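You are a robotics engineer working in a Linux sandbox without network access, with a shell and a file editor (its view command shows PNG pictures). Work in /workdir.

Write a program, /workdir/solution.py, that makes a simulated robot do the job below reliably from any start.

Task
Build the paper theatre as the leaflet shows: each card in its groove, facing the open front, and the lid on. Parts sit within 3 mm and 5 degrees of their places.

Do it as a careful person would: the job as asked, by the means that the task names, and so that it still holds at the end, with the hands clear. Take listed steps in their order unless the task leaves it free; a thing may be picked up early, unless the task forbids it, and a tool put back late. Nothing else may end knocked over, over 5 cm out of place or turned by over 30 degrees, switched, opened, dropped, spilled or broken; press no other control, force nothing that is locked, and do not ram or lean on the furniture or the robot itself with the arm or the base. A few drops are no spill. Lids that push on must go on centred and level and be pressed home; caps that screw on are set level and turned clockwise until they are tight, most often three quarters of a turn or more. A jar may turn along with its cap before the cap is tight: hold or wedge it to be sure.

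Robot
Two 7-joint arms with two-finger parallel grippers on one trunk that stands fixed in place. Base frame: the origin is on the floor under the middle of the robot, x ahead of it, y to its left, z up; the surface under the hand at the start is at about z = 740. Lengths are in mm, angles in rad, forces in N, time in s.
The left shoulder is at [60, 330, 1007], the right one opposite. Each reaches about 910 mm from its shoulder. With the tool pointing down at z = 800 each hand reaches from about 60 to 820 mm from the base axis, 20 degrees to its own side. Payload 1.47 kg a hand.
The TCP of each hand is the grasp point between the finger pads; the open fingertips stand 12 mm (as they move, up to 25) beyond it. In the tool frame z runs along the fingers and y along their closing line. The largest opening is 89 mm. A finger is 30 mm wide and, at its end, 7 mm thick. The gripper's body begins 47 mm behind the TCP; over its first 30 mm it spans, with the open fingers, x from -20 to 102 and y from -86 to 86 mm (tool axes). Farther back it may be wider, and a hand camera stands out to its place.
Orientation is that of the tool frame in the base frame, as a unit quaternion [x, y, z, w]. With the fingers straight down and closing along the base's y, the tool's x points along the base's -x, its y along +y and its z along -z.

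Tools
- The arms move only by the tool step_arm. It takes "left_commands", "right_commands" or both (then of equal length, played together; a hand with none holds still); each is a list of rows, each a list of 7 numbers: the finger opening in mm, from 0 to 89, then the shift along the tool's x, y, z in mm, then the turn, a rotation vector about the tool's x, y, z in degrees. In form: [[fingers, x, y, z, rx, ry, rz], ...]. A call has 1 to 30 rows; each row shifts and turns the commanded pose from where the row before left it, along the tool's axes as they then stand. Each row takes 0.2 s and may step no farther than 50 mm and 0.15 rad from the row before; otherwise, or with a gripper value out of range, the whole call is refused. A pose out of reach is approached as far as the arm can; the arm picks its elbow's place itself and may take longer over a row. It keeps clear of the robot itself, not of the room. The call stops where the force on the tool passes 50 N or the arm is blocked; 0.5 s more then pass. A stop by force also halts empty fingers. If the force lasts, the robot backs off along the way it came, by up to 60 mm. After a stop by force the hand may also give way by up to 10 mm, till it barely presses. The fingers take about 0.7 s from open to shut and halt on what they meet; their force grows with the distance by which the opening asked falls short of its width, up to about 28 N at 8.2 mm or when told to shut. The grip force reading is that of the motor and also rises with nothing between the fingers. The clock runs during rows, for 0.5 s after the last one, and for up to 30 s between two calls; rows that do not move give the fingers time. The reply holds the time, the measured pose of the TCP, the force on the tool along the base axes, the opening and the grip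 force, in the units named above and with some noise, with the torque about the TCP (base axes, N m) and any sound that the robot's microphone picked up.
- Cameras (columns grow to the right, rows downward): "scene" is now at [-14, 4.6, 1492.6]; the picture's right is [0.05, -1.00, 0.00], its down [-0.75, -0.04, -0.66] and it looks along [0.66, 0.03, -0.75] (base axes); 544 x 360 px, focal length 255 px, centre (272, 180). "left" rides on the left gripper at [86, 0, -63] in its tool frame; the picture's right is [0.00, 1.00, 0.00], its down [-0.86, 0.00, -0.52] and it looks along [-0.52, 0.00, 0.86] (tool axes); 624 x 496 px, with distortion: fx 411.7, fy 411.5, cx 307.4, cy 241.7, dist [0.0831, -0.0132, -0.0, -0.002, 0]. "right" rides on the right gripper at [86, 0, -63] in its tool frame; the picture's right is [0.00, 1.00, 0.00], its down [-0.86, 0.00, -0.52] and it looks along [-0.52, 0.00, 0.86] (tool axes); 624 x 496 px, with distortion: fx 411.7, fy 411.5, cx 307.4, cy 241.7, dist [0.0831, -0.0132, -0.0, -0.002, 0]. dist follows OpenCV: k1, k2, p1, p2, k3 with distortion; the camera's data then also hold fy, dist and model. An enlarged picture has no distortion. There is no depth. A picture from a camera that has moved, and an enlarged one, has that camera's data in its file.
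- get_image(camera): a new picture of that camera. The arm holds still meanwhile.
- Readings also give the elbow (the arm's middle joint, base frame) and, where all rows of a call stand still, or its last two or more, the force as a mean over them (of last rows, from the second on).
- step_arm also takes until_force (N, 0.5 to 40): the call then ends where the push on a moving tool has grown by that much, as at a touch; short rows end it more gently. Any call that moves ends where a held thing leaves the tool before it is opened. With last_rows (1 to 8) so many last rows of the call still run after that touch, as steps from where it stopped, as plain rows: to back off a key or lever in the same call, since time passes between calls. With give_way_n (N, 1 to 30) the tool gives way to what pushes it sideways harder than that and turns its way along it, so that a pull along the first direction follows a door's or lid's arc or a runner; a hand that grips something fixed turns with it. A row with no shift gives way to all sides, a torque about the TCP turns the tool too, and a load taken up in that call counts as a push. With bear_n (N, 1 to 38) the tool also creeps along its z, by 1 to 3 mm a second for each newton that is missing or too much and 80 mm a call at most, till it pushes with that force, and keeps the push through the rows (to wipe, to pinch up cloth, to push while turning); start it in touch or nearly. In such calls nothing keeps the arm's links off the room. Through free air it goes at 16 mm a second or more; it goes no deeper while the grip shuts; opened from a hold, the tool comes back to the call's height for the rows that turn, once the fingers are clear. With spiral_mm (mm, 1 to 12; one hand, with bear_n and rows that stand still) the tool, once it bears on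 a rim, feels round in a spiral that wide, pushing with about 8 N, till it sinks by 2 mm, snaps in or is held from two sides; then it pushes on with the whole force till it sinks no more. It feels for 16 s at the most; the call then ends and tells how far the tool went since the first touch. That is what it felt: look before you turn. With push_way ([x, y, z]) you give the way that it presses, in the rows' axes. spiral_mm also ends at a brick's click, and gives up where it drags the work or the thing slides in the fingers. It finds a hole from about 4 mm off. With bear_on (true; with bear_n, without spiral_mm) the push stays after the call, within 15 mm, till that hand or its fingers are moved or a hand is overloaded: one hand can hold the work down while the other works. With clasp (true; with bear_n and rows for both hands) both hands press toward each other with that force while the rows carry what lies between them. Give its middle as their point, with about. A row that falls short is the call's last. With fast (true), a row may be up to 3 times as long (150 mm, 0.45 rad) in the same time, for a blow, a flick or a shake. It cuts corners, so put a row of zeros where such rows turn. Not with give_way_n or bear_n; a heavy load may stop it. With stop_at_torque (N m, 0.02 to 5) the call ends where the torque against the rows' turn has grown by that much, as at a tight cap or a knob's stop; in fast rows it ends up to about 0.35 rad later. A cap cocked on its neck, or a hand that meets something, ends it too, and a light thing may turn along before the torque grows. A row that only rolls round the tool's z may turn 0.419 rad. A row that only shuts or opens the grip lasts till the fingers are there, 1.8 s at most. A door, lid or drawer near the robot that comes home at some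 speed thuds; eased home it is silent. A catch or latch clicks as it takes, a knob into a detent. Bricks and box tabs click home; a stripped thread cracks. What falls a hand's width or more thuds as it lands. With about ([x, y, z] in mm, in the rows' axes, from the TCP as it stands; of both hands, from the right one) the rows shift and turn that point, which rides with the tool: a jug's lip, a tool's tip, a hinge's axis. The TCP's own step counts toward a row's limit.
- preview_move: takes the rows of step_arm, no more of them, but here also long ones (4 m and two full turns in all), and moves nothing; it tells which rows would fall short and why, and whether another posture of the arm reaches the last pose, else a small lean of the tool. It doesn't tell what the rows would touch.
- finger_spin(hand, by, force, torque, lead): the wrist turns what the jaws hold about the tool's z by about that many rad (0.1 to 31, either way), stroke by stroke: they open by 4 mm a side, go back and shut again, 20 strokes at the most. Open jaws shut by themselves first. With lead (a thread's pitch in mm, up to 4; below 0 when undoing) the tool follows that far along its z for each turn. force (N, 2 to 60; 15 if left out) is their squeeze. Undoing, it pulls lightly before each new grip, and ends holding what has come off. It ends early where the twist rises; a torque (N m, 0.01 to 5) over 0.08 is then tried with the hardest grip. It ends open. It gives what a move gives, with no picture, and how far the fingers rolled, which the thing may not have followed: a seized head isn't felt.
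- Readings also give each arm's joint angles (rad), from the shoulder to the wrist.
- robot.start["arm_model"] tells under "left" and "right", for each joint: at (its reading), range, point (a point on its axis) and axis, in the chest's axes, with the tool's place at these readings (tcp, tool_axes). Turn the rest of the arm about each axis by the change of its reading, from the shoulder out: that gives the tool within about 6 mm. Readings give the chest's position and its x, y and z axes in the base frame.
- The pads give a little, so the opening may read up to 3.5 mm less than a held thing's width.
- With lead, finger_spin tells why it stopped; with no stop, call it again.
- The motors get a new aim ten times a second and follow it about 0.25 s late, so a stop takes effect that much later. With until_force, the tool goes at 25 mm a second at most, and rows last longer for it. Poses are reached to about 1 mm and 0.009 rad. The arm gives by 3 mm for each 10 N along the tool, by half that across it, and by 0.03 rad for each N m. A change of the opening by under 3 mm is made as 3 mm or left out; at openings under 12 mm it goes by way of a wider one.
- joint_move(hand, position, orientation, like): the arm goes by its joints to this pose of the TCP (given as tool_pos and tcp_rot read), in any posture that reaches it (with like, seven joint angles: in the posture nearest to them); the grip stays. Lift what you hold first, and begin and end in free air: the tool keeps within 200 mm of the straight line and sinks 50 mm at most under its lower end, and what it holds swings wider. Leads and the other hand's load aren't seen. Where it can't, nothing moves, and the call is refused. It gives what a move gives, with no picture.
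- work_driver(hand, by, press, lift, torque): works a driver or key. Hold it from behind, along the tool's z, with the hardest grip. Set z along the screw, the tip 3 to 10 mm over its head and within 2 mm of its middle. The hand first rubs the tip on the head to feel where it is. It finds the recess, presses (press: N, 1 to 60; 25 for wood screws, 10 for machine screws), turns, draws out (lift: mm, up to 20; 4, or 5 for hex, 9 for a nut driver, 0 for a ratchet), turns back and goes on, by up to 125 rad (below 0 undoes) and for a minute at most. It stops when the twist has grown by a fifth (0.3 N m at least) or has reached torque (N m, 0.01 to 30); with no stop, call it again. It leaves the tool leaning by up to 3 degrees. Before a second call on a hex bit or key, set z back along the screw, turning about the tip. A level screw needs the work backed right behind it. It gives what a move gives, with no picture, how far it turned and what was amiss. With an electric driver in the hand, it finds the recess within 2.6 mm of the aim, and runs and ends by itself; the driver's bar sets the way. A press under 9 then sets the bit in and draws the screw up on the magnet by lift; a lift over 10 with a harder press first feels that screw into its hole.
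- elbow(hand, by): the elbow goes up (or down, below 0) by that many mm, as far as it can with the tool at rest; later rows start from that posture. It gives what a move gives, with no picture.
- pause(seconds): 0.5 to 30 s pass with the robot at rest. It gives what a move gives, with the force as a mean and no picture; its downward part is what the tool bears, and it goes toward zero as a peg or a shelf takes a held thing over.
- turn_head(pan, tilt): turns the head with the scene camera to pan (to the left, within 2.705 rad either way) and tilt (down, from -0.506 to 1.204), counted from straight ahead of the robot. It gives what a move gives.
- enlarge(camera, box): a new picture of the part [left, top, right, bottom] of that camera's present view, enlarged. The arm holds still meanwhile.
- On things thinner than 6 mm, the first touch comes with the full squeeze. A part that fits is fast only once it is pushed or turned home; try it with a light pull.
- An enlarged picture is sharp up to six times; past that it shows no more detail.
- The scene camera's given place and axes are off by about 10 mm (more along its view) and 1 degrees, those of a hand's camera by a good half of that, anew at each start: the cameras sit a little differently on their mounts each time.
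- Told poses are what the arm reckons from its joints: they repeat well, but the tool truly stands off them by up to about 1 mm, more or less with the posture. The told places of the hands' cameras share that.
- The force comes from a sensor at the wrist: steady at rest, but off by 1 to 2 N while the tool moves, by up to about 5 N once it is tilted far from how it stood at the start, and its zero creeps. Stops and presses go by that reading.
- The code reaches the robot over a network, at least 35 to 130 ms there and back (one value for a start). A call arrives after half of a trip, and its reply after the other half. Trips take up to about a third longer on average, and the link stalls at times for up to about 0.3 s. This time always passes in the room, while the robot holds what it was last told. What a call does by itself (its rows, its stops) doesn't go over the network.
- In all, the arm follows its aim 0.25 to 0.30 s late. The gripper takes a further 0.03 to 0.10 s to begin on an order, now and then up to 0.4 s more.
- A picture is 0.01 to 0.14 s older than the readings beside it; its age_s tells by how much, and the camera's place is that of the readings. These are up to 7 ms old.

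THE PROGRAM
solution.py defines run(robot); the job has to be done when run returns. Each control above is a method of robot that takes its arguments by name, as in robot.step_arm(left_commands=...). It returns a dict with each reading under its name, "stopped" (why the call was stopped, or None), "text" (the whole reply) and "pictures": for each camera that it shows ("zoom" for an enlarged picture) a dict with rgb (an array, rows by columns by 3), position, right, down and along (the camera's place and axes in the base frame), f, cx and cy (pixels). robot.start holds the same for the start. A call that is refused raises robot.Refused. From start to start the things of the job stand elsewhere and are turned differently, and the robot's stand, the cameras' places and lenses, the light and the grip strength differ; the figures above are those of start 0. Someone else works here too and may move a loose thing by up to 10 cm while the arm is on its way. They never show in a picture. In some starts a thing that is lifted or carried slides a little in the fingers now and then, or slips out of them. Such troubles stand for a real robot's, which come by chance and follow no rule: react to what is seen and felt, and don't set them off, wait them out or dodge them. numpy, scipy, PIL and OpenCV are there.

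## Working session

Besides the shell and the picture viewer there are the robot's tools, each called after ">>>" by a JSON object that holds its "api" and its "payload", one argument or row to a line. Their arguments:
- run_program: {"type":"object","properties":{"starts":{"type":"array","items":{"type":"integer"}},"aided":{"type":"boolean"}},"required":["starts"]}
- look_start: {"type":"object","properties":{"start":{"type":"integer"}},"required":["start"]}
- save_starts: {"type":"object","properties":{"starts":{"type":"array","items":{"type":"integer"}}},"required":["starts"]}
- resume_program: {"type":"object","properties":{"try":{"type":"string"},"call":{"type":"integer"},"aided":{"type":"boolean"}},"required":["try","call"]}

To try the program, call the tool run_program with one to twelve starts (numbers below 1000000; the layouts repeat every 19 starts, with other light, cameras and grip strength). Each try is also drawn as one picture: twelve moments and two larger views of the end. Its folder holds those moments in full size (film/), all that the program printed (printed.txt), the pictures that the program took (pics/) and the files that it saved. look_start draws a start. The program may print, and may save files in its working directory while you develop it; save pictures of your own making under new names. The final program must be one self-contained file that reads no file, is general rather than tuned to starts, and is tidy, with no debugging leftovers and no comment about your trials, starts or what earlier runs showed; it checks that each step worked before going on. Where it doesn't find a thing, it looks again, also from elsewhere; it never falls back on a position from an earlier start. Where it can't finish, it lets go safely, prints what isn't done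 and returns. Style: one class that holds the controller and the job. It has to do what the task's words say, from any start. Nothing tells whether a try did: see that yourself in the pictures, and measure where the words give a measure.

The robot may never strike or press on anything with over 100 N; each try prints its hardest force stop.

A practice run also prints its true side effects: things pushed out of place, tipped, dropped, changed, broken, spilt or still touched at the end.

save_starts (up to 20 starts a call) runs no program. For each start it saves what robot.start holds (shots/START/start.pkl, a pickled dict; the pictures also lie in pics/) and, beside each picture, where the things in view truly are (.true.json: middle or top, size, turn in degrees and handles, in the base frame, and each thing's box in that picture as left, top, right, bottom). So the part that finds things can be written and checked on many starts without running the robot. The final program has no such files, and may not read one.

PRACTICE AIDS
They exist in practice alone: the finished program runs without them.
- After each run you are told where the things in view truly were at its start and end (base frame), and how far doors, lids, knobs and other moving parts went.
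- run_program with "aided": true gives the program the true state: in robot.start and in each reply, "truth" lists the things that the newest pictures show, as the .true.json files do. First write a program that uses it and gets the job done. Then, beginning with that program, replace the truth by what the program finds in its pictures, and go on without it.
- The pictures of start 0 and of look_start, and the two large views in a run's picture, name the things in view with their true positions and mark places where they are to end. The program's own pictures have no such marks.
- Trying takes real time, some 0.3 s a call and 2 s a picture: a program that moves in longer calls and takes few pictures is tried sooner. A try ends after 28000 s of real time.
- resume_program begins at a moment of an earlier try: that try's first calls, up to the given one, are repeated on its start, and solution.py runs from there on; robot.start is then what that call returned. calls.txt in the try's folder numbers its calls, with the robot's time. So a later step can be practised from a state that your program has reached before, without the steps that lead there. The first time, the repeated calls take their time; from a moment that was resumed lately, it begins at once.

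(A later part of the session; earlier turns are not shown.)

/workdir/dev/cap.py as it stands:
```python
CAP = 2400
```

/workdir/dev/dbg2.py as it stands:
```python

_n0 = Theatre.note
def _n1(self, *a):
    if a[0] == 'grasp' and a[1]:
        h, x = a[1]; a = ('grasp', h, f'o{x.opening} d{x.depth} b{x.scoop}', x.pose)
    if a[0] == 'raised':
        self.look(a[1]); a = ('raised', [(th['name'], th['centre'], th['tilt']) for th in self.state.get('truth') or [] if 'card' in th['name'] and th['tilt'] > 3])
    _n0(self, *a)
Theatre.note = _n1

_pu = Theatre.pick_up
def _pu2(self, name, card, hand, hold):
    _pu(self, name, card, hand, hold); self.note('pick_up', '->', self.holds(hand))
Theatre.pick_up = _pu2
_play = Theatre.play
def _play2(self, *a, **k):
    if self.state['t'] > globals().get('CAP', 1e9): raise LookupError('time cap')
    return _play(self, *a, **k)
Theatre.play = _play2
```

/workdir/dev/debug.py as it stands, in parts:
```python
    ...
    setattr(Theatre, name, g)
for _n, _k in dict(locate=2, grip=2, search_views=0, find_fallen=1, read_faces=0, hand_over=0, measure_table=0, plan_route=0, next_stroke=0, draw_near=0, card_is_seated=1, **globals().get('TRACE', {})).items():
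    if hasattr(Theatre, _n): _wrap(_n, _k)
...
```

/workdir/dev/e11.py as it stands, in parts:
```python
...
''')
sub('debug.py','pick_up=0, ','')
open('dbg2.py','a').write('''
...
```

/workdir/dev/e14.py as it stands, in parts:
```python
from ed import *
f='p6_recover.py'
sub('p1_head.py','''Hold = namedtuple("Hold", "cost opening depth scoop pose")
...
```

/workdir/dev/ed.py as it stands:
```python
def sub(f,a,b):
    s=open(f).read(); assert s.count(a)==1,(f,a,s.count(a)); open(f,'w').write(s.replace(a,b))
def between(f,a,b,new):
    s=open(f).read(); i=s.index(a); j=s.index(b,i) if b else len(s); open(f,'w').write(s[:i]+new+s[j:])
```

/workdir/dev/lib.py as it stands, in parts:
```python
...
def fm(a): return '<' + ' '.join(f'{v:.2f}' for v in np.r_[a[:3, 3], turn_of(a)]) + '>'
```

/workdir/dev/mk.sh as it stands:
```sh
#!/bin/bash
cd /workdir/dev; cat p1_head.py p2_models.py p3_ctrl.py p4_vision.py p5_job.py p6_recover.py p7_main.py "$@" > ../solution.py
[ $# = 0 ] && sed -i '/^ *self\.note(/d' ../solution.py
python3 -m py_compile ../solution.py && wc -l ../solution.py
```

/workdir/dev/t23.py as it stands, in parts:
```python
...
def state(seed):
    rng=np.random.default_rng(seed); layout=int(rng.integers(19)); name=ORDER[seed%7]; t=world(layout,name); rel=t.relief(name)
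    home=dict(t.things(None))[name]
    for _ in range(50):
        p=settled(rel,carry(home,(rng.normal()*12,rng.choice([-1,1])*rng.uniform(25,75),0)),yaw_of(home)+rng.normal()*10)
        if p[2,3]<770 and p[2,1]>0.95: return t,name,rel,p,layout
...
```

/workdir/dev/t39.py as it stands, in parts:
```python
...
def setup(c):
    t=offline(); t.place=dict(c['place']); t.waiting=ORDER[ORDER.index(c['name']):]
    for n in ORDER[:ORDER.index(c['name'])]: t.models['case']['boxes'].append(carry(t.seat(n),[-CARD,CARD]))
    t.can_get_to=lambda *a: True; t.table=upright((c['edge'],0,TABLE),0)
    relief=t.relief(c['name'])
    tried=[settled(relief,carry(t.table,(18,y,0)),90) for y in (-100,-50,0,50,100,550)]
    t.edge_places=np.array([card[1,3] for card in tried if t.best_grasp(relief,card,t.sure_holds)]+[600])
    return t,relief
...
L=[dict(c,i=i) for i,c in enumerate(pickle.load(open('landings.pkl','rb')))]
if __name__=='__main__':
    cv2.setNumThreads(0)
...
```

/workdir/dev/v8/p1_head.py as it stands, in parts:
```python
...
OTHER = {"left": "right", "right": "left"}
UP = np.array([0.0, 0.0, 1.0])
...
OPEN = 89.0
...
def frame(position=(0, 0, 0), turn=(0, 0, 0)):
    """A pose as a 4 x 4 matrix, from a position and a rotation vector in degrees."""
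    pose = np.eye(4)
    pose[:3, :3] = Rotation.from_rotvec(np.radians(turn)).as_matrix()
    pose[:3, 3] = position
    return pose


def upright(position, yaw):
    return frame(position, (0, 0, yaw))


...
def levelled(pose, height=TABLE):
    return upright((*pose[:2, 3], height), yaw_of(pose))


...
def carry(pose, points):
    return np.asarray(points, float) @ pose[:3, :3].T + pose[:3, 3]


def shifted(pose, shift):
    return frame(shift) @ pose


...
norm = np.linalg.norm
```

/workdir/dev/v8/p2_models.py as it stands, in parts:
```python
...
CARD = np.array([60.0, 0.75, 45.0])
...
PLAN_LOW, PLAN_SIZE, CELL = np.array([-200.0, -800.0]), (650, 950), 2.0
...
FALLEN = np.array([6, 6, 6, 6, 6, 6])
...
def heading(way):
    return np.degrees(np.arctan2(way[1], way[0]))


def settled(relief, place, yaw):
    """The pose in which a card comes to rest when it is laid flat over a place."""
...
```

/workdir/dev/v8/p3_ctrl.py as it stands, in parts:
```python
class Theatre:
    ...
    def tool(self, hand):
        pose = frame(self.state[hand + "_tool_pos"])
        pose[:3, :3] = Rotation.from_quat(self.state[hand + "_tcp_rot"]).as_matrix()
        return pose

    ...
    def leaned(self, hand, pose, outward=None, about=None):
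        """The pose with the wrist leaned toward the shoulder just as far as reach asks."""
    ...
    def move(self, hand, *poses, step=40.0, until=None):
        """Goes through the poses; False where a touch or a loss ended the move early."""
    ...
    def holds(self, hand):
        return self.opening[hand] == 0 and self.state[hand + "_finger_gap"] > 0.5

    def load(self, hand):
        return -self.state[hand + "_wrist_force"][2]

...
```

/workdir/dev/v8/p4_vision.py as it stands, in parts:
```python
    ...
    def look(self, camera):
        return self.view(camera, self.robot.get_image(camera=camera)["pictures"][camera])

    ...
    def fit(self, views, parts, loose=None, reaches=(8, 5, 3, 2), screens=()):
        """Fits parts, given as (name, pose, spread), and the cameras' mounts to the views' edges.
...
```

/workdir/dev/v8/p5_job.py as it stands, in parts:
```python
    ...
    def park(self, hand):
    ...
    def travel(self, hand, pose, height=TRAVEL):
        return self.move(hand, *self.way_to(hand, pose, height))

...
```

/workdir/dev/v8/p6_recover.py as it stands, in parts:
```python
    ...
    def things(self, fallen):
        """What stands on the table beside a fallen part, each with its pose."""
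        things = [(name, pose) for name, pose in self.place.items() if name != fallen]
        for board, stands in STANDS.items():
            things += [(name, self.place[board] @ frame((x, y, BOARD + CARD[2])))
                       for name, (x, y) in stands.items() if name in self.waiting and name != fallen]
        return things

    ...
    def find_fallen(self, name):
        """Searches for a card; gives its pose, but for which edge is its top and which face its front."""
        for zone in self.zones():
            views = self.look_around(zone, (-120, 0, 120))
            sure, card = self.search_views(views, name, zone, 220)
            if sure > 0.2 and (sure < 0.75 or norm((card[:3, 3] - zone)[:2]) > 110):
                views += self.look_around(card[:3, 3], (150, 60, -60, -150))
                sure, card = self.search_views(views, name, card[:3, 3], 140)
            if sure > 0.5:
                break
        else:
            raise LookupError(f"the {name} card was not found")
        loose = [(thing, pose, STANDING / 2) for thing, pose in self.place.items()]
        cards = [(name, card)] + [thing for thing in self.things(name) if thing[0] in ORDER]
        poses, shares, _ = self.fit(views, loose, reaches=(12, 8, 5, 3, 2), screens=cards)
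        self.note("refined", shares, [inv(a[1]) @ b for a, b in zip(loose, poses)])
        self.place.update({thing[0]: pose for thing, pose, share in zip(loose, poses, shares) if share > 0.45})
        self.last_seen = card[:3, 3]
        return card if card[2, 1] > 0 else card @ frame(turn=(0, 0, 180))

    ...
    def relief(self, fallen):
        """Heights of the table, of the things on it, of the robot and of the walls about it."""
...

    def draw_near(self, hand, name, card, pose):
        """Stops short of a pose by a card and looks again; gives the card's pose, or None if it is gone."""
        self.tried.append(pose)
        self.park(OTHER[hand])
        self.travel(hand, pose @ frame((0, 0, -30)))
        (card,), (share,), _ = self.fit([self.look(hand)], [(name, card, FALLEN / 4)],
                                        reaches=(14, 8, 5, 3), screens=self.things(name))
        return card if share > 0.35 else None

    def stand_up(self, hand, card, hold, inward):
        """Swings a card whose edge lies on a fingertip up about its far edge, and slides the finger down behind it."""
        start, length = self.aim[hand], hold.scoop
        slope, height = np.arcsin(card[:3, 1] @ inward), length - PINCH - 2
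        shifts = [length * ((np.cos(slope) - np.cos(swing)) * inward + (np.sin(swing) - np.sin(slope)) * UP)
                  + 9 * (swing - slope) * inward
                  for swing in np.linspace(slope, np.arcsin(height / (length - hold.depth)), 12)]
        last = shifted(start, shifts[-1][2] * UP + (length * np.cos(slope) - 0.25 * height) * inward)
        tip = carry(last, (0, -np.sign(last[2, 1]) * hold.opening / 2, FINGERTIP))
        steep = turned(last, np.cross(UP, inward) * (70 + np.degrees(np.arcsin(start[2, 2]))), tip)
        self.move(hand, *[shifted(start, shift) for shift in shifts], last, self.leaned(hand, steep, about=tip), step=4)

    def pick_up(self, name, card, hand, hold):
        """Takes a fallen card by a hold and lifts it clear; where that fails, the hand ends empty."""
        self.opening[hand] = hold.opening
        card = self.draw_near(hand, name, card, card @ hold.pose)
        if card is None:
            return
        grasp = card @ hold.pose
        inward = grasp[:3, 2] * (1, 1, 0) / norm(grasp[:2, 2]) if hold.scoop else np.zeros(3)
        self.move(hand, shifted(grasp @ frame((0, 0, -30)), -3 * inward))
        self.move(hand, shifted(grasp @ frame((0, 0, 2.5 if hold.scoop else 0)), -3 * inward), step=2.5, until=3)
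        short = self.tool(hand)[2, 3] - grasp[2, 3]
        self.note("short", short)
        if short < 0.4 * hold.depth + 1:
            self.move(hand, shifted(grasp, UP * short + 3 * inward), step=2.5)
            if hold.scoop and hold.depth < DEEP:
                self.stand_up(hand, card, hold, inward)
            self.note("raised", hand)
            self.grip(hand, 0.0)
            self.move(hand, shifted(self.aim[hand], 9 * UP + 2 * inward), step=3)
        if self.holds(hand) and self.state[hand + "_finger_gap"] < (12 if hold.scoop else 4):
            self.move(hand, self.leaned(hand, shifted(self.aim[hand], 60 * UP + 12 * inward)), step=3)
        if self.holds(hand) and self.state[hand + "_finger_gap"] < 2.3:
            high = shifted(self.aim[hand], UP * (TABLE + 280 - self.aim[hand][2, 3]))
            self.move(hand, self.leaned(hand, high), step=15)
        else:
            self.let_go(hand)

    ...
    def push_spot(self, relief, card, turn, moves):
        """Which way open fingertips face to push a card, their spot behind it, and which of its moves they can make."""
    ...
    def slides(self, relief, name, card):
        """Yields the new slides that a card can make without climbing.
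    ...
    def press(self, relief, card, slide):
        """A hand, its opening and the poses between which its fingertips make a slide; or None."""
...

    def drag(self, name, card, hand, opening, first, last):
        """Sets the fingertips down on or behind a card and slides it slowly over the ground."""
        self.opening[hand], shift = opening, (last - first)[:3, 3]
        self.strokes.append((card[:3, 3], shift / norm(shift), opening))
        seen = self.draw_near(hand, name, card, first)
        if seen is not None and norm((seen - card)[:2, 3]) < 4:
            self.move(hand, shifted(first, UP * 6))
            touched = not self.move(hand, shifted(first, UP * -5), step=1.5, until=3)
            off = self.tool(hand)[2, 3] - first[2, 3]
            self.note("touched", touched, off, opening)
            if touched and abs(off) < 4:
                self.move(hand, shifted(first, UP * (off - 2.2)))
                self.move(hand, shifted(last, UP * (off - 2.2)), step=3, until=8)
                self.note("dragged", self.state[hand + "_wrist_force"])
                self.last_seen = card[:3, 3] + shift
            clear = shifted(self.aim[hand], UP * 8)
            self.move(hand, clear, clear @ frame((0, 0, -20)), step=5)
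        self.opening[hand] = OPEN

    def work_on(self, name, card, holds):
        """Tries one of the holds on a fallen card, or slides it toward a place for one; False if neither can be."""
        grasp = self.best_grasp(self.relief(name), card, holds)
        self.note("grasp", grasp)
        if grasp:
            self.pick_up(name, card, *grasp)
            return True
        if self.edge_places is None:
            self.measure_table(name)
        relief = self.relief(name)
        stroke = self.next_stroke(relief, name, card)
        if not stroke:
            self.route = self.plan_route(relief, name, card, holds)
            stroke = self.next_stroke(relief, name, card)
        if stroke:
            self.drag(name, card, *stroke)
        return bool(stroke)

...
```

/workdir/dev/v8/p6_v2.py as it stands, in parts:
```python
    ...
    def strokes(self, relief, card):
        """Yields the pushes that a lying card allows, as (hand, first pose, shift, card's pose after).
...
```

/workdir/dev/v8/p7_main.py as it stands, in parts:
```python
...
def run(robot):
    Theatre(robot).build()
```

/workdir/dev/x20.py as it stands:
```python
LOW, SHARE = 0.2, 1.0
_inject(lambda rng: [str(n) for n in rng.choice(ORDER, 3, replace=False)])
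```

```bash
cd /workdir/dev; python3 - <<'E'
from ed import *
between('p6_recover.py','    def draw_near','    def stand_up','''    def draw_near(self, hand, opening, pose):
        self.opening[hand] = opening
        self.tried.append(pose)
        self.park(OTHER[hand])
        self.travel(hand, pose @ frame((0, 0, -30)))

''')
between('p6_recover.py','        self.opening[hand] = hold.opening\n','        grasp = card @ hold.pose\n','''        self.draw_near(hand, hold.opening, card @ hold.pose)
        (card,), (share,), _ = self.fit([self.look(hand)], [(name, card, FALLEN / 4)],
                                        reaches=(14, 8, 5, 3), screens=self.things(name))
        if share < 0.35:
            return
''')
sub('p6_recover.py','''        if self.holds(hand) and self.state[hand + "_finger_gap"] < (12 if hold.scoop else 4):
            self.move(hand, self.leaned(hand, shifted(self.aim[hand], 60 * UP + 12 * inward)), step=3)
''','''        if self.holds(hand) and self.state[hand + "_finger_gap"] < (hold.opening - 6 if hold.scoop else 4):
            rise = max(hold.scoop - 25, 60)
            self.move(hand, self.leaned(hand, shifted(self.aim[hand], rise * (UP + inward / 4))), step=3)
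            self.note("lifted", self.state[hand + "_finger_gap"])
''')
between('p6_recover.py','    def drag(','    def work_on','''    def drag(self, card, hand, opening, first, last):
        """Sets the fingertips down on or behind a card and slides it slowly over the ground."""
        shift = (last - first)[:3, 3]
        self.strokes.append((card[:3, 3], shift / norm(shift), opening))
        self.draw_near(hand, opening, first)
        self.move(hand, shifted(first, UP * 6), step=6, until=3)
        touched = not self.move(hand, shifted(first, UP * -5), step=1.5, until=3)
        off = self.tool(hand)[2, 3] - first[2, 3]
        self.note("touched", touched, off, opening)
        if touched and abs(off) < 4:
            self.move(hand, shifted(first, UP * (off - 2.2)))
            self.move(hand, shifted(last, UP * (off - 2.2)), step=4, until=20)
            self.note("dragged", self.state[hand + "_wrist_force"])
            self.last_seen = card[:3, 3] + shift
        clear = shifted(self.aim[hand], UP * 8)
        self.move(hand, clear, clear @ frame((0, 0, -20)), step=5)

''')
sub('p6_recover.py','self.drag(name, card, *stroke)','self.drag(card, *stroke)')
sub('debug.py',' draw_near=0,','')
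E
cat t38.py
```

```text
# collect landing cases: first find_fallen after every drop
from lib import *
E=pickle.load(open('edges.pkl','rb')); C=[]
for f in sorted(glob.glob('/workdir/runs/0*/log.txt')):
    run=f.split('/')[-2]
    if run[:3] not in('036','038','049','050','051','063','067','070','074'): continue
    lines=open(f).read().splitlines(); L=None; new=True
    for l in lines:
        w=l.split()
        if len(w)<4: continue
        if w[2]=='pick_up' and w[-1]=='True' or w[2]=='card_is_seated' and w[-1]=='True': new=True
        if w[2]=='find_fallen' and '<' in l and new:
            new=False
            if L is None: L=pickle.load(open(f'/workdir/runs/{run}/views.pkl','rb'))
            after=[v for v in L if v['st']['t']>float(w[0])] or L[-1:]
            p=[float(x) for x in l[l.rindex('<')+1:-1].split()]
            edge=None
            if run.replace('074','070') in E:
                t=offline(); P=[]
                for h in SIDE:
                    q=E[run.replace('074','070')][h]; t.mount=q['mount']; P.append(t.table_edge(mk(t,dict(q,pic=dict(q['pic'],rgb=cv2.imdecode(q['pic']['rgb'],1)))),SIDE[h]))
                edge=np.median(np.vstack(P)[:,0])
            if len(after[0]['place'])==4: C.append(dict(run=run,call=w[1],name=w[3],card=frame(p[:3],p[3:]),place=after[0]['place'],edge=edge or 200.))
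pickle.dump(C,open('landings.pkl','wb')); print(len(C))
```

```bash
cd /workdir/dev; python3 - <<'E'
from ed import *
sub('p6_recover.py','''        self.move(hand, shifted(first, UP * 6), step=6, until=3)
        touched = not self.move(hand, shifted(first, UP * -5), step=1.5, until=3)
''','''        touched = not self.move(hand, shifted(first, UP * 6), shifted(first, UP * -5), step=1.5, until=3)
''')
sub('p6_recover.py','''        self.move(hand, clear, clear @ frame((0, 0, -20)), step=5)
''','''        self.move(hand, clear, clear @ frame((0, 0, -20)), step=5)
        self.opening[hand] = OPEN
''')
sub('t38.py',"'070','074')","'070','074','079')")
sub('t38.py',"if run.replace('074','070') in E:","if '070'+run[3:] in E:")
sub('t38.py',"E[run.replace('074','070')]","E['070'+run[3:]]")
E
python3 t38.py; python3 - <<'E'
import pickle
L=pickle.load(open('/workdir/dev/landings.pkl','rb'))
for i,c in enumerate(L):
    if c['run'][:3]=='079': print(i,c['run'],c['call'],c['name'],c['card'][:3,3].round())
E
```

```text
132
105 079_start343 #73 sky [ 539. -110.  758.]
106 079_start343 #218 fence [ 536. -113.  755.]
107 079_start344 #92 mountain [501. 276. 744.]
108 079_start344 #741 mountain [374. 238. 740.]
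109 079_start345 #136 cottage [ 519. -148.  758.]
110 079_start345 #271 fence [447.  -4. 844.]
111 079_start345 #331 arch [430. 104. 844.]
112 079_start346 #82 sky [ 655. -233.  790.]
113 079_start346 #186 orchard [437. 374. 745.]
114 079_start346 #1048 arch [674. 306. 753.]
115 079_start347 #128 cottage [ 608. -140.  759.]
116 079_start347 #509 orchard [436. 167. 740.]
117 079_start348 #72 sky [ 582. -164.  756.]
118 079_start349 #71 sky [ 590. -163.  766.]
119 079_start349 #205 orchard [429. 212. 741.]
120 079_start349 #875 arch [687. 266. 747.]
121 079_start350 #71 sky [ 583. -124.  758.]
122 079_start350 #135 mountain [514. 286. 753.]
123 079_start350 #195 pine [570. 382. 753.]
124 079_start351 #126 cottage [443. -71. 792.]
125 079_start351 #218 fence [ 564. -152.  754.]
126 079_start351 #304 arch [431.  51. 857.]
127 079_start352 #110 pine [478.  35. 857.]
128 079_start352 #178 orchard [449. 273. 740.]
129 079_start353 #73 sky [561.  50. 740.]
130 079_start354 #191 fence [554.  92. 741.]
131 079_start354 #822 arch [655. 386. 747.]
```

```bash
cd /workdir/dev; cat > t42.py <<'E'
from t39 import *
def pic(i,route=(),half=230):
    c=L[i]; t,relief=setup(c); card=c['card']; yaw=heading(card[:3,0])
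    im=cv2.applyColorMap(np.clip((relief[0]-735)*6,0,255).astype(np.uint8),cv2.COLORMAP_VIRIDIS); im=cv2.resize(im,None,fx=3,fy=3,interpolation=cv2.INTER_NEAREST)
    px=lambda p:((p[...,1::-1]-PLAN_LOW[::-1])/CELL*3+1.5).astype(np.int32)
    poses=[card]+[settled(relief,np.array([*p[:2],740.]),yaw) for p in route]
    for k,p in enumerate(poses): cv2.polylines(im,[px(carry(p,CARD*[(-1,0,-1),(1,0,-1),(1,0,1),(-1,0,1)]))],True,(0,0,255) if k else (255,255,255),1)
    for s in t.slides(relief,c['name'],card):
        ok=t.press(relief,card,s) is not None
        cv2.circle(im,px(card[:3,3]+s.shift+(0,1.5*(s.opening>0),0)),1,((0,255,0) if s.opening else (255,255,0)) if ok else (0,0,255),-1)
    m=px(poses[0][:3,3]); im=np.pad(im,((300,300),(300,300),(0,0)))[m[1]+300-half:m[1]+300+half,m[0]+300-half:m[0]+300+half][::-1,::-1].copy(); cv2.putText(im,str(i),(5,20),0,0.7,(255,255,255),2); return im
if __name__=='__main__':
    ims=[pic(int(a)) for a in sys.argv[1:]]
    cv2.imwrite('m.png',np.hstack(ims))
E
OMP_NUM_THREADS=1 python3 t42.py 117 120 129; OMP_NUM_THREADS=1 python3 t39.py 117 120 129 131
```

```text
0 direct of 4
117 079_348  #72 sky      [ 582 -164   16] y90 t12 e200 2s  D(583,-116)
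120 079_349 #875 arch     [687 266   7] y88 t0 e249 18s NONE
129 079_353  #73 sky      [561  50   0] y90 t0 e198 9s NONE
131 079_354 #822 arch     [655 386   7] y87 t0 e198 13s  P(609,289) P(489,294) P(381,345) P(340,458) P(308,549) P(218,553)
```

View /workdir/dev/m.png

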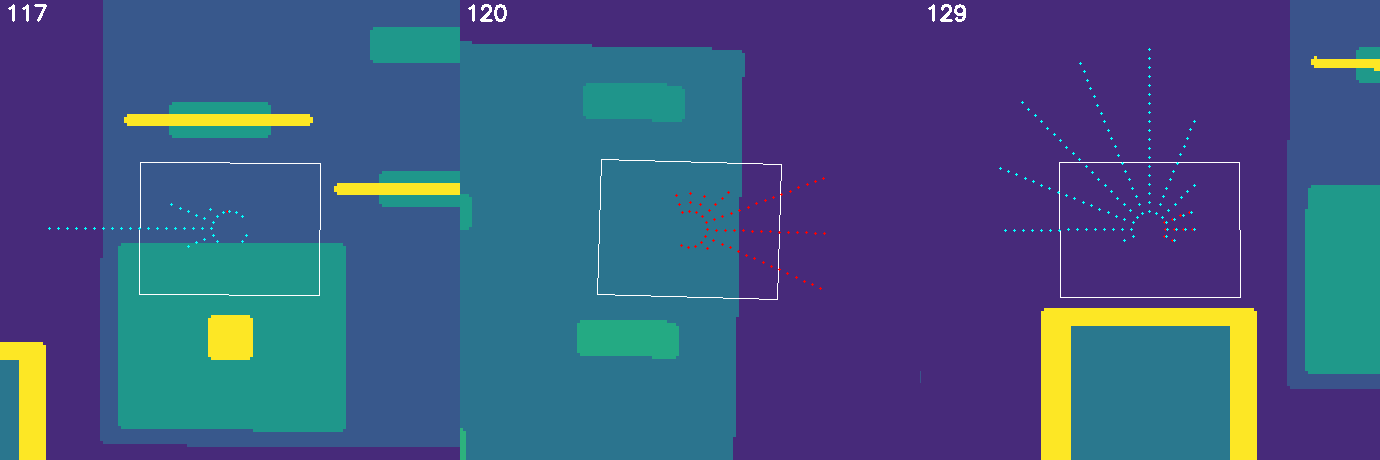

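```bash
cd /workdir/dev; cat > t43.py <<'E'
from t39 import *
c=L[120]; t,relief=setup(c); card=c['card']
print({k:fm(v) for k,v in c['place'].items()}, fm(card))
for turn in np.arange(0,360,45):
    way=upright(0,heading(card[:3,0])+turn)[:3,0]; moves=np.arange(0,125,6.)[:,None]*way
    f,s,p=t.push_spot(relief,card,turn,moves); print(turn,way.round(1),s.round(1),p.sum())
S=list(t.slides(relief,'arch',card)); print([(s.opening,s.shift.round(),len(s.spots)) for s in S[:8]])
E
python3 t43.py; grep refined ../runs/079_start349/log.txt | tail -8 | cut -c1-250
```

```text
{'case': '<447.79 28.37 740.10 0.03 -0.15 -91.24>', 'lid': '<545.20 -148.29 758.14 0.08 0.20 -101.18>', 'big set': '<657.96 376.35 741.55 -1.14 0.98 -91.43>', 'small set': '<611.16 -224.31 740.18 0.04 0.13 -101.08>'} <687.45 266.11 747.28 70.12 68.25 67.74>
0 [0. 1. 0.] [685.5 201.1 739. ] 6
45 [-0.7  0.7  0. ] [702.5 200.6 739. ] 0
90 [-1.  0.  0.] [737.4 264.6 756.3] 0
135 [-0.7 -0.7  0. ] [706.4 330.6 750.4] 0
180 [-0. -1.  0.] [689.4 331.1 750.4] 0
225 [ 0.7 -0.7  0. ] [672.4 331.6 750.4] 0
270 [ 1. -0.  0.] [637.5 267.6 760. ] 0
315 [0.7 0.7 0. ] [668.5 201.7 739. ] 0
[(0.0, array([-11.,   5.,   0.]), 13), (0.0, array([-12.,   0.,   0.]), 13), (0.0, array([-11.,  -4.,   0.]), 13), (0.0, array([-9., -8.,  0.]), 13), (0.0, array([-13., -12.,   0.]), 11), (0.0, array([ -5., -11.,   0.]), 13), (0.0, array([ -7., -16.,   0.]), 11), (0.0, array([-10., -22.,   0.]), 11)]
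1842.8 #875 refined [0.84 1.00 0.71 1.00] [<-0.13 -4.07 0.04 -0.01 0.02 -0.99> <2.33 0.43 0.00 0.00 0.00 -0.08> <-2.64 1.78 -0.18 -0.05 0.05 0.18> <4.12 -2.83 0.00 -0.00 0.00 0.34>]
1911.4 #896 refined [0.58 0.00 0.60 1.00] [<1.67 -2.97 -0.01 -0.00 -0.00 -1.03> <-0.00 0.00 0.00 0.00 -0.00 0.00> <0.44 0.23 -0.33 -0.06 0.02 -0.09> <1.65 -0.25 0.00 0.00 0.00 0.00>]
1977.7 #917 refined [0.50 0.00 0.57 0.95] [<0.37 -0.20 -0.00 0.00 -0.00 -0.01> <-0.00 0.00 0.00 0.00 -0.00 0.00> <0.06 -0.00 -0.33 -0.03 0.05 0.10> <-0.59 0.11 -0.00 0.00 -0.00 0.07>]
2024.1 #924 refined [0.60 0.00 0.60 0.95] [<-0.53 0.15 -0.01 -0.00 -0.00 -0.03> <-0.00 0.00 0.00 0.00 -0.00 0.00> <-0.16 0.19 -0.17 -0.02 -0.03 -0.12> <0.30 0.10 0.00 -0.00 0.00 -0.01>]
2092.6 #945 refined [0.69 0.00 0.64 0.90] [<0.36 0.05 0.00 -0.00 0.00 -0.08> <-0.00 0.00 0.00 0.00 -0.00 0.00> <0.36 -0.13 -0.21 -0.01 -0.01 0.09> <0.09 0.20 0.00 -0.00 0.00 0.07>]
2161.5 #966 refined [0.61 0.00 0.61 0.90] [<-0.07 0.08 0.00 -0.00 -0.00 0.02> <-0.00 0.00 0.00 0.00 -0.00 0.00> <-0.08 0.14 -0.08 0.02 -0.01 -0.01> <0.29 -0.04 0.00 -0.00 0.00 -0.02>]
2230.8 #987 refined [0.62 0.00 0.62 0.80] [<-0.08 -0.19 0.00 -0.00 0.00 0.04> <-0.00 0.00 0.00 0.00 -0.00 0.00> <-0.04 -0.28 -0.05 0.02 -0.01 0.02> <-0.05 -0.04 -0.00 -0.00 0.00 -0.06>]
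2277.2 #994 refined [0.70 0.00 0.64 0.75] [<0.81 -0.70 0.01 -0.00 0.00 -0.45> <-0.00 0.00 0.00 0.00 -0.00 0.00> <0.21 0.17 -0.15 0.02 -0.02 0.00> <0.41 0.12 0.00 -0.00 0.00 -0.05>]
```

```bash
cd /workdir/dev; python3 - <<'E'
from ed import *
sub('p6_recover.py','''        self.place.update({thing[0]: pose for thing, pose, share in zip(loose, poses, shares) if share > 0.45})
''','''        self.place.update({thing: levelled(pose, old[2, 3])
                           for (thing, old, _), pose, share in zip(loose, poses, shares) if share > 0.45})
''')
sub('t39.py',"t.place=dict(c['place'])","t.place={k:levelled(v,758 if k=='lid' else 740) for k,v in c['place'].items()}")
E
time OMP_NUM_THREADS=1 python3 t39.py $(seq 105 131)
```

```text
15 direct of 27
106 079_343 #218 fence    [ 536 -113   15] y97 t10 e199 3s  D(544,-179) P(559,-205)
107 079_344  #92 mountain [501 276   4] y98 t4 e249 8s  P(444,375) P(387,474) P(300,497) P(267,554)
108 079_344 #741 mountain [374 238   0] y154 t0 e249 6s  P(411,314) P(332,404) P(268,476) D(272,548)
113 079_346 #186 orchard  [437 374   5] y88 t6 e198 8s  P(415,384) P(372,496) P(252,500) D(216,595)
116 079_347 #509 orchard  [436 167   0] y90 t1 e301 15s  D(390,278) P(346,383) P(346,503) P(322,558)
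117 079_348  #72 sky      [ 582 -164   16] y90 t12 e200 2s  D(582,-128)
119 079_349 #205 orchard  [429 212   1] y90 t0 e249 13s  P(389,312) P(344,423) P(301,529) P(271,601)
120 079_349 #875 arch     [687 266   7] y88 t0 e249 17s  P(685,170) P(571,174) P(451,177) P(355,180) P(271,148) P(267,46)
128 079_352 #178 orchard  [449 273   0] y92 t0 e253 10s  P(400,382) P(353,486) P(274,515) P(273,539)
129 079_353  #73 sky      [561  50   0] y90 t0 e198 8s NONE
130 079_354 #191 fence    [554  92   1] y47 t0 e198 5s  D(585,177) P(497,258) P(390,297) P(339,405) P(298,492) P(219,565)
131 079_354 #822 arch     [655 386   7] y87 t0 e198 13s  P(609,289) P(489,294) P(381,345) P(340,458) P(308,549) P(218,553)
real	1m9.787s
user	1m59.075s
sys	0m0.726s
```

```bash
cd /workdir/dev; ./mk.sh debug.py dbg2.py inj.py x20.py cap.py
```

```text
1809 ../solution.py
```

>>> {"api": "run_program", "payload": {
  "starts": [344,346,347,348,349,352,354,355,356,357,358,359],
  "aided": true
}}

```text
start 344: the program ran to its end; ended at 1281 s after 549 calls; force stops 0; side effects: none; picture: runs/080_start344/film.png
truly, at the start (base frame, mm): theatre case middle [648.0, 136.0, 791.0], turned -84.0 degrees; sky card middle [747.0, -169.0, 791.0], turned -81.0 degrees; mountain card middle [609.0, 393.0, 791.0], turned -83.0 degrees; pine card middle [672.0, 542.0, 791.0], turned -83.0 degrees; cottage card middle [654.0, -188.0, 791.0], turned -81.0 degrees; orchard card middle [519.0, 523.0, 791.0], turned -83.0 degrees; fence card middle [678.0, -43.0, 791.0], turned -81.0 degrees; arch card middle [766.0, 412.0, 791.0], turned -83.0 degrees; theatre lid middle [550.0, -83.0, 763.0], turned -173.0 degrees; paper theatre parts board middle [624.0, -117.0, 749.0],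 turned -81.0 degrees
truly, at the end (base frame, mm): theatre case middle [450.0, 101.0, 791.0], turned -90.0 degrees; cottage card middle [447.0, 100.0, 797.0], turned -90.0 degrees; orchard card middle [432.0, 101.0, 797.0], turned -90.0 degrees; fence card middle [417.0, 101.0, 797.0], turned -90.0 degrees; arch card middle [402.0, 101.0, 797.0], turned -90.0 degrees; theatre lid middle [451.0, 101.0, 852.0], turned -90.0 degrees; paper theatre parts board middle [642.0, 467.0, 749.0], turned -83.0 degrees
Trying again, as the mountain slipped out of the fingers.
Trying again, as the cottage slipped out of the fingers.
Trying again, as the fence slipped out of the fingers.
Trying again, as the arch slipped out of the fingers.
The theatre is built.

start 346: the program ran to its end; ended at 1533 s after 610 calls; force stops 0; side effects: none; picture: runs/080_start346/film.png
truly, at the start (base frame, mm): theatre case middle [640.0, 72.0, 791.0], turned 116.0 degrees; sky card middle [693.0, -284.0, 791.0], turned -97.0 degrees; mountain card middle [571.0, 312.0, 791.0], turned -92.0 degrees; pine card middle [657.0, 449.0, 791.0], turned -92.0 degrees; cottage card middle [598.0, -277.0, 791.0], turned -97.0 degrees; orchard card middle [502.0, 456.0, 791.0], turned -92.0 degrees; fence card middle [660.0, -144.0, 791.0], turned -97.0 degrees; arch card middle [729.0, 306.0, 791.0], turned -92.0 degrees; theatre lid middle [516.0, -136.0, 763.0], turned -97.0 degrees; paper theatre parts board middle [589.0, -200.0, 749.0], turned -97.0 degrees; paper theatre parts board middle [616.0, 381.0, 749.0], turned -92.0 degrees
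truly, at the end (base frame, mm): theatre case middle [441.0, 51.0, 791.0], turned -90.0 degrees; sky card middle [483.0, 52.0, 797.0], turned -90.0 degrees; mountain card middle [468.0, 51.0, 797.0], turned -90.0 degrees; pine card middle [453.0, 52.0, 797.0], turned -90.0 degrees; cottage card middle [437.0, 50.0, 797.0], turned -90.0 degrees; orchard card middle [423.0, 51.0, 797.0], turned -90.0 degrees; fence card middle [408.0, 51.0, 797.0], turned -90.0 degrees; arch card middle [393.0, 51.0, 797.0], turned -90.0 degrees; theatre lid middle [441.0, 51.0, 852.0], turned -90.0 degrees; paper theatre parts board middle [620.0, 363.0, 749.0], turned -97.0 degrees; paper theatre parts board middle [587.0, -201.0, 749.0], turned -97.0 degrees
Trying again, as the sky slipped out of the fingers.
Trying again, as the orchard slipped out of the fingers.
Trying again, as the arch slipped out of the fingers.
The theatre is built.

start 347: the program ran to its end; ended at 1099 s after 473 calls; force stops 0; side effects: none; picture: runs/080_start347/film.png
truly, at the start (base frame, mm): theatre case middle [712.0, 101.0, 791.0], turned 119.0 degrees; sky card middle [825.0, -277.0, 791.0], turned -83.0 degrees; mountain card middle [660.0, 319.0, 791.0], turned -93.0 degrees; pine card middle [747.0, 455.0, 791.0], turned -93.0 degrees; cottage card middle [732.0, -294.0, 791.0], turned -83.0 degrees; orchard card middle [592.0, 463.0, 791.0], turned -93.0 degrees; fence card middle [758.0, -150.0, 791.0], turned -83.0 degrees; arch card middle [818.0, 311.0, 791.0], turned -93.0 degrees; theatre lid middle [617.0, -178.0, 763.0], turned -83.0 degrees
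truly, at the end (base frame, mm): theatre case middle [450.0, 32.0, 791.0], turned -90.0 degrees; pine card middle [462.0, 32.0, 797.0], turned -90.0 degrees; cottage card middle [447.0, 33.0, 797.0], turned -90.0 degrees; orchard card middle [431.0, 32.0, 797.0], turned -90.0 degrees; fence card middle [416.0, 32.0, 797.0], turned -90.0 degrees; arch card middle [401.0, 32.0, 797.0], turned -90.0 degrees; theatre lid middle [449.0, 33.0, 852.0], turned -90.0 degrees; paper theatre parts board middle [703.0, 386.0, 749.0], turned -93.0 degrees; paper theatre parts board middle [702.0, -224.0, 749.0], turned -82.0 degrees
Trying again, as the pine slipped out of the fingers.
Trying again, as the cottage slipped out of the fingers.
Trying again, as the orchard slipped out of the fingers.
Trying again, as the arch slipped out of the fingers.
The theatre is built.

start 348: the program ran to its end; ended at 1735 s after 718 calls; force stops 0; side effects: none; picture: runs/080_start348/film.png
truly, at the start (base frame, mm): theatre case middle [608.0, 122.0, 791.0], turned 88.0 degrees; sky card middle [705.0, -291.0, 791.0], turned -90.0 degrees; mountain card middle [563.0, 312.0, 791.0], turned -90.0 degrees; pine card middle [642.0, 453.0, 791.0], turned -90.0 degrees; cottage card middle [610.0, -296.0, 791.0], turned -90.0 degrees; orchard card middle [487.0, 452.0, 791.0], turned -90.0 degrees; fence card middle [656.0, -156.0, 791.0], turned -90.0 degrees; arch card middle [721.0, 313.0, 791.0], turned -90.0 degrees; theatre lid middle [512.0, -166.0, 763.0], turned -90.0 degrees; paper theatre parts board middle [592.0, -221.0, 749.0], turned -90.0 degrees
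truly, at the end (base frame, mm): theatre case middle [467.0, 176.0, 809.0], turned 41.0 degrees; sky card middle [537.0, -504.0, 820.0], turned 90.0 degrees; mountain card middle [563.0, 312.0, 791.0], turned -90.0 degrees; pine card middle [642.0, 453.0, 791.0], turned -90.0 degrees; cottage card middle [610.0, -315.0, 791.0], turned -90.0 degrees; orchard card middle [487.0, 452.0, 791.0], turned -90.0 degrees; fence card middle [654.0, -156.0, 791.0], turned -90.0 degrees; arch card middle [721.0, 313.0, 791.0], turned -90.0 degrees; theatre lid middle [526.0, -581.0, 812.0], turned -180.0 degrees; paper theatre parts board middle [604.0, 382.0, 749.0], turned -90.0 degrees; paper theatre parts board middle [591.0, -221.0, 749.0], turned -90.0 degrees
Trying again, as the sky slipped out of the fingers.
Trying again, as the sky card was not made out in the hand.
Trying again, as the sky card slipped out of the fingers.
Trying again, as the sky card was not handed over.
Trying again, as the sky card was not handed over.
Trying again, as the sky card was not handed over.
Trying again, as the sky card was not handed over.
Trying again, as the sky card was not handed over.
Given up, as the sky card could not be seated. Not in place: sky, mountain, pine, cottage, orchard, fence, arch, lid.

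start 349: the program ran to its end; ended at 1530 s after 621 calls; force stops 0; side effects: none; picture: runs/080_start349/film.png
truly, at the start (base frame, mm): theatre case middle [649.0, 110.0, 791.0], turned -41.0 degrees; sky card middle [712.0, -306.0, 791.0], turned -101.0 degrees; mountain card middle [615.0, 307.0, 791.0], turned -91.0 degrees; pine card middle [698.0, 445.0, 791.0], turned -91.0 degrees; cottage card middle [618.0, -293.0, 791.0], turned -101.0 degrees; orchard card middle [543.0, 448.0, 791.0], turned -91.0 degrees; fence card middle [690.0, -164.0, 791.0], turned -101.0 degrees; arch card middle [773.0, 303.0, 791.0], turned -91.0 degrees; theatre lid middle [547.0, -146.0, 763.0], turned -101.0 degrees
truly, at the end (base frame, mm): theatre case middle [450.0, 17.0, 791.0], turned -82.0 degrees; cottage card middle [447.0, 17.0, 797.0], turned -82.0 degrees; orchard card middle [432.0, 14.0, 797.0], turned -82.0 degrees; fence card middle [417.0, 12.0, 797.0], turned -82.0 degrees; arch card middle [403.0, 10.0, 797.0], turned -82.0 degrees; theatre lid middle [451.0, 17.0, 852.0], turned -82.0 degrees; paper theatre parts board middle [659.0, 365.0, 749.0], turned -91.0 degrees; paper theatre parts board middle [615.0, -215.0, 749.0], turned -101.0 degrees
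truly, parts that move: carton right front ear turns from 90 (shut) to 0 (open) degrees: -0 at the start, -0 to -0 on the way, -0 at the end; carton front wall turns from 90 (shut) to 0 (open) degrees: 0 at the start, 0 to 0 on the way, 0 at the end; carton right outer wall turns from 90 (shut) to 0 (open) degrees: -0 at the start, -0 to -0 on the way, -0 at the end; carton right wall top turns from 90 (shut) to 0 (open) degrees: -0 at the start, -0 to -0 on the way, -0 at the end; carton right inner wall turns from 90 (shut) to 0 (open) degrees: -0 at the start, -0 to -0 on the way, -0 at the end
Trying again, as the sky slipped out of the fingers.
Trying again, as the orchard slipped out of the fingers.
Trying again, as the arch slipped out of the fingers.
The theatre is built.

start 352: the program ran to its end; ended at 779 s after 348 calls; force stops 0; side effects: none; picture: runs/080_start352/film.png
truly, at the start (base frame, mm): theatre case middle [688.0, 86.0, 791.0], turned 98.0 degrees; sky card middle [729.0, -320.0, 791.0], turned -93.0 degrees; mountain card middle [607.0, 260.0, 791.0], turned -88.0 degrees; pine card middle [682.0, 402.0, 791.0], turned -88.0 degrees; cottage card middle [634.0, -321.0, 791.0], turned -93.0 degrees; orchard card middle [527.0, 397.0, 791.0], turned -88.0 degrees; fence card middle [686.0, -183.0, 791.0], turned -93.0 degrees; arch card middle [765.0, 265.0, 791.0], turned -88.0 degrees; theatre lid middle [522.0, -187.0, 763.0], turned -66.0 degrees; paper theatre parts board middle [646.0, 331.0, 749.0], turned -88.0 degrees; paper theatre parts board middle [619.0, -245.0, 749.0], turned -93.0 degrees
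truly, at the end (base frame, mm): theatre case middle [450.0, 26.0, 791.0], turned -89.0 degrees; cottage card middle [446.0, 26.0, 797.0], turned -89.0 degrees; orchard card middle [431.0, 26.0, 797.0], turned -89.0 degrees; fence card middle [417.0, 26.0, 797.0], turned -89.0 degrees; arch card middle [402.0, 26.0, 797.0], turned -89.0 degrees; theatre lid middle [451.0, 27.0, 852.0], turned -89.0 degrees; paper theatre parts board middle [646.0, 331.0, 749.0], turned -88.0 degrees; paper theatre parts board middle [620.0, -245.0, 749.0], turned -92.0 degrees
Trying again, as the pine slipped out of the fingers.
Trying again, as the orchard slipped out of the fingers.
Trying again, as the arch slipped out of the fingers.
The theatre is built.

start 354: the program ran to its end; ended at 957 s after 407 calls; force stops 0; side effects: none; picture: runs/080_start354/film.png
truly, at the start (base frame, mm): theatre case middle [606.0, 139.0, 791.0], turned -87.0 degrees; sky card middle [708.0, -189.0, 791.0], turned -89.0 degrees; mountain card middle [571.0, 417.0, 791.0], turned -93.0 degrees; pine card middle [658.0, 553.0, 791.0], turned -93.0 degrees; cottage card middle [613.0, -196.0, 791.0], turned -89.0 degrees; orchard card middle [503.0, 560.0, 791.0], turned -93.0 degrees; fence card middle [655.0, -55.0, 791.0], turned -89.0 degrees; arch card middle [729.0, 409.0, 791.0], turned -93.0 degrees; theatre lid middle [509.0, -51.0, 763.0], turned -104.0 degrees; paper theatre parts board middle [593.0, -121.0, 749.0], turned -89.0 degrees
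truly, at the end (base frame, mm): theatre case middle [450.0, 121.0, 791.0], turned -90.0 degrees; sky card middle [492.0, 121.0, 797.0], turned -90.0 degrees; mountain card middle [477.0, 121.0, 797.0], turned -90.0 degrees; pine card middle [462.0, 121.0, 797.0], turned -90.0 degrees; cottage card middle [447.0, 121.0, 797.0], turned -90.0 degrees; orchard card middle [432.0, 120.0, 797.0], turned -90.0 degrees; fence card middle [417.0, 121.0, 797.0], turned -90.0 degrees; arch card middle [402.0, 121.0, 797.0], turned -90.0 degrees; theatre lid middle [450.0, 121.0, 852.0], turned -90.0 degrees; paper theatre parts board middle [615.0, 478.0, 749.0], turned -93.0 degrees
Trying again, as the pine slipped out of the fingers.
Trying again, as the fence slipped out of the fingers.
Trying again, as the arch slipped out of the fingers.
The theatre is built.

start 355: the program ran to its end; ended at 1244 s after 516 calls; force stops 0; side effects: none; picture: runs/080_start355/film.png
truly, at the start (base frame, mm): theatre case middle [707.0, 52.0, 791.0], turned 20.0 degrees; sky card middle [753.0, -347.0, 791.0], turned -97.0 degrees; mountain card middle [618.0, 260.0, 791.0], turned -91.0 degrees; pine card middle [700.0, 399.0, 791.0], turned -91.0 degrees; cottage card middle [658.0, -340.0, 791.0], turned -97.0 degrees; orchard card middle [545.0, 401.0, 791.0], turned -91.0 degrees; fence card middle [720.0, -207.0, 791.0], turned -97.0 degrees; arch card middle [776.0, 257.0, 791.0], turned -91.0 degrees; theatre lid middle [577.0, -199.0, 763.0], turned -97.0 degrees; paper theatre parts board middle [649.0, -264.0, 749.0], turned -97.0 degrees; paper theatre parts board middle [660.0, 329.0, 749.0], turned -91.0 degrees
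truly, at the end (base frame, mm): theatre case middle [449.0, 29.0, 791.0], turned -90.0 degrees; sky card middle [491.0, 28.0, 797.0], turned -90.0 degrees; mountain card middle [476.0, 29.0, 797.0], turned -90.0 degrees; pine card middle [462.0, 29.0, 797.0], turned -90.0 degrees; cottage card middle [447.0, 28.0, 797.0], turned -90.0 degrees; orchard card middle [432.0, 29.0, 797.0], turned -90.0 degrees; fence card middle [416.0, 29.0, 797.0], turned -90.0 degrees; arch card middle [401.0, 28.0, 797.0], turned -90.0 degrees; theatre lid middle [450.0, 29.0, 852.0], turned -90.0 degrees; paper theatre parts board middle [661.0, 329.0, 749.0], turned -91.0 degrees; paper theatre parts board middle [649.0, -264.0, 749.0], turned -97.0 degrees
Trying again, as the cottage slipped out of the fingers.
Trying again, as the orchard slipped out of the fingers.
Trying again, as the fence slipped out of the fingers.
The theatre is built.

start 356: the program ran to its end; ended at 1115 s after 441 calls; force stops 0; side effects: none; picture: runs/080_start356/film.png
truly, at the start (base frame, mm): theatre case middle [706.0, 27.0, 791.0], turned -24.0 degrees; sky card middle [789.0, -358.0, 791.0], turned -84.0 degrees; mountain card middle [673.0, 213.0, 791.0], turned -91.0 degrees; pine card middle [755.0, 352.0, 791.0], turned -91.0 degrees; cottage card middle [695.0, -372.0, 791.0], turned -84.0 degrees; orchard card middle [600.0, 354.0, 791.0], turned -91.0 degrees; fence card middle [726.0, -228.0, 791.0], turned -84.0 degrees; arch card middle [831.0, 212.0, 791.0], turned -91.0 degrees; theatre lid middle [594.0, -263.0, 763.0], turned -176.0 degrees; paper theatre parts board middle [669.0, -300.0, 749.0], turned -84.0 degrees
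truly, at the end (base frame, mm): theatre case middle [436.0, 35.0, 791.0], turned -98.0 degrees; sky card middle [478.0, 29.0, 797.0], turned -98.0 degrees; mountain card middle [463.0, 30.0, 797.0], turned -98.0 degrees; pine card middle [448.0, 33.0, 797.0], turned -98.0 degrees; cottage card middle [433.0, 35.0, 797.0], turned -98.0 degrees; orchard card middle [419.0, 38.0, 797.0], turned -98.0 degrees; fence card middle [523.0, -103.0, 741.0], turned -94.0 degrees; arch card middle [832.0, 212.0, 791.0], turned -91.0 degrees; theatre lid middle [589.0, -263.0, 763.0], turned -176.0 degrees; paper theatre parts board middle [663.0, -300.0, 749.0], turned -84.0 degrees; paper theatre parts board middle [715.0, 283.0, 749.0], turned -91.0 degrees
Trying again, as the mountain slipped out of the fingers.
Trying again, as the orchard slipped out of the fingers.
Trying again, as the fence slipped out of the fingers.
Given up, as the fence card could not be taken up. Not in place: fence, arch, lid.

start 357: the program ran to its end; ended at 1555 s after 622 calls; force stops 1, the hardest at 50 N; side effects: none; picture: runs/080_start357/film.png
truly, at the start (base frame, mm): theatre case middle [666.0, 2.0, 791.0], turned 69.0 degrees; sky card middle [735.0, -326.0, 791.0], turned -78.0 degrees; mountain card middle [614.0, 227.0, 791.0], turned -85.0 degrees; pine card middle [681.0, 373.0, 791.0], turned -85.0 degrees; cottage card middle [643.0, -352.0, 791.0], turned -78.0 degrees; orchard card middle [527.0, 360.0, 791.0], turned -85.0 degrees; fence card middle [657.0, -205.0, 791.0], turned -78.0 degrees; arch card middle [771.0, 240.0, 791.0], turned -85.0 degrees; theatre lid middle [519.0, -246.0, 763.0], turned -78.0 degrees; paper theatre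 parts board middle [649.0, 300.0, 749.0], turned -85.0 degrees; paper theatre parts board middle [609.0, -282.0, 749.0], turned -78.0 degrees
truly, at the end (base frame, mm): theatre case middle [449.0, 29.0, 791.0], turned -89.0 degrees; sky card middle [491.0, 29.0, 797.0], turned -89.0 degrees; mountain card middle [476.0, 29.0, 797.0], turned -89.0 degrees; pine card middle [461.0, 29.0, 797.0], turned -89.0 degrees; cottage card middle [446.0, 29.0, 797.0], turned -89.0 degrees; orchard card middle [432.0, 28.0, 797.0], turned -89.0 degrees; fence card middle [416.0, 29.0, 797.0], turned -89.0 degrees; arch card middle [401.0, 29.0, 797.0], turned -89.0 degrees; theatre lid middle [450.0, 30.0, 852.0], turned -89.0 degrees; paper theatre parts board middle [628.0, 328.0, 749.0], turned -94.0 degrees; paper theatre parts board middle [609.0, -282.0, 749.0], turned -78.0 degrees
truly, parts that move: carton front wall turns from 90 (shut) to 0 (open) degrees: 0 at the start, 0 to 0 on the way, 0 at the end; carton left front ear turns from 90 (shut) to 0 (open) degrees: -0 at the start, -0 to -0 on the way, -0 at the end
Trying again, as the cottage slipped out of the fingers.
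Trying again, as the orchard slipped out of the fingers.
Trying again, as the fence slipped out of the fingers.
The theatre is built.

start 358: the program ran to its end; ended at 1789 s after 694 calls; force stops 0; side effects: theatre fence broken; picture: runs/080_start358/film.png
truly, at the start (base frame, mm): theatre case middle [649.0, 115.0, 791.0], turned 148.0 degrees; sky card middle [719.0, -261.0, 791.0], turned -92.0 degrees; mountain card middle [566.0, 311.0, 791.0], turned -91.0 degrees; pine card middle [648.0, 450.0, 791.0], turned -91.0 degrees; cottage card middle [624.0, -263.0, 791.0], turned -92.0 degrees; orchard card middle [493.0, 452.0, 791.0], turned -91.0 degrees; fence card middle [673.0, -124.0, 791.0], turned -92.0 degrees; arch card middle [724.0, 309.0, 791.0], turned -91.0 degrees; theatre lid middle [529.0, -130.0, 763.0], turned -92.0 degrees; paper theatre parts board middle [608.0, 380.0, 749.0], turned -91.0 degrees
truly, at the end (base frame, mm): theatre case middle [449.0, 51.0, 791.0], turned -90.0 degrees; sky card middle [491.0, 52.0, 797.0], turned -90.0 degrees; mountain card middle [476.0, 51.0, 797.0], turned -90.0 degrees; pine card middle [461.0, 51.0, 797.0], turned -90.0 degrees; cottage card middle [446.0, 52.0, 797.0], turned -90.0 degrees; orchard card middle [431.0, 52.0, 797.0], turned -90.0 degrees; fence card middle [416.0, 51.0, 797.0], turned -89.0 degrees; arch card middle [401.0, 51.0, 797.0], turned -90.0 degrees; theatre lid middle [450.0, 51.0, 852.0], turned -90.0 degrees; paper theatre parts board middle [608.0, 380.0, 749.0], turned -91.0 degrees; paper theatre parts board middle [606.0, -187.0, 749.0], turned -92.0 degrees
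Trying again, as the sky slipped out of the fingers.
Trying again, as the pine slipped out of the fingers.
Trying again, as the fence slipped out of the fingers.
The theatre is built.

start 359: the program ran to its end; ended at 1103 s after 489 calls; force stops 0; side effects: none; picture: runs/080_start359/film.png
truly, at the start (base frame, mm): theatre case middle [626.0, 99.0, 791.0], turned 125.0 degrees; sky card middle [708.0, -260.0, 791.0], turned -92.0 degrees; mountain card middle [564.0, 303.0, 791.0], turned -88.0 degrees; pine card middle [640.0, 445.0, 791.0], turned -88.0 degrees; cottage card middle [613.0, -262.0, 791.0], turned -92.0 degrees; orchard card middle [485.0, 441.0, 791.0], turned -88.0 degrees; fence card middle [662.0, -124.0, 791.0], turned -92.0 degrees; arch card middle [722.0, 307.0, 791.0], turned -88.0 degrees; theatre lid middle [518.0, -130.0, 763.0], turned -92.0 degrees; paper theatre parts board middle [597.0, -187.0, 749.0], turned -92.0 degrees; paper theatre parts board middle [603.0, 374.0, 749.0], turned -88.0 degrees
truly, at the end (base frame, mm): theatre case middle [440.0, 49.0, 791.0], turned -88.0 degrees; sky card middle [483.0, 51.0, 797.0], turned -88.0 degrees; mountain card middle [467.0, 51.0, 797.0], turned -88.0 degrees; pine card middle [452.0, 50.0, 797.0], turned -88.0 degrees; cottage card middle [437.0, 49.0, 797.0], turned -88.0 degrees; orchard card middle [422.0, 49.0, 797.0], turned -88.0 degrees; fence card middle [407.0, 49.0, 797.0], turned -89.0 degrees; arch card middle [392.0, 48.0, 797.0], turned -88.0 degrees; theatre lid middle [441.0, 49.0, 852.0], turned -88.0 degrees; paper theatre parts board middle [600.0, 387.0, 749.0], turned -92.0 degrees; paper theatre parts board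 middle [596.0, -187.0, 749.0], turned -92.0 degrees
Trying again, as the sky slipped out of the fingers.
Trying again, as the cottage slipped out of the fingers.
Trying again, as the orchard slipped out of the fingers.
Trying again, as the lid slipped out of the fingers.
The theatre is built.
```

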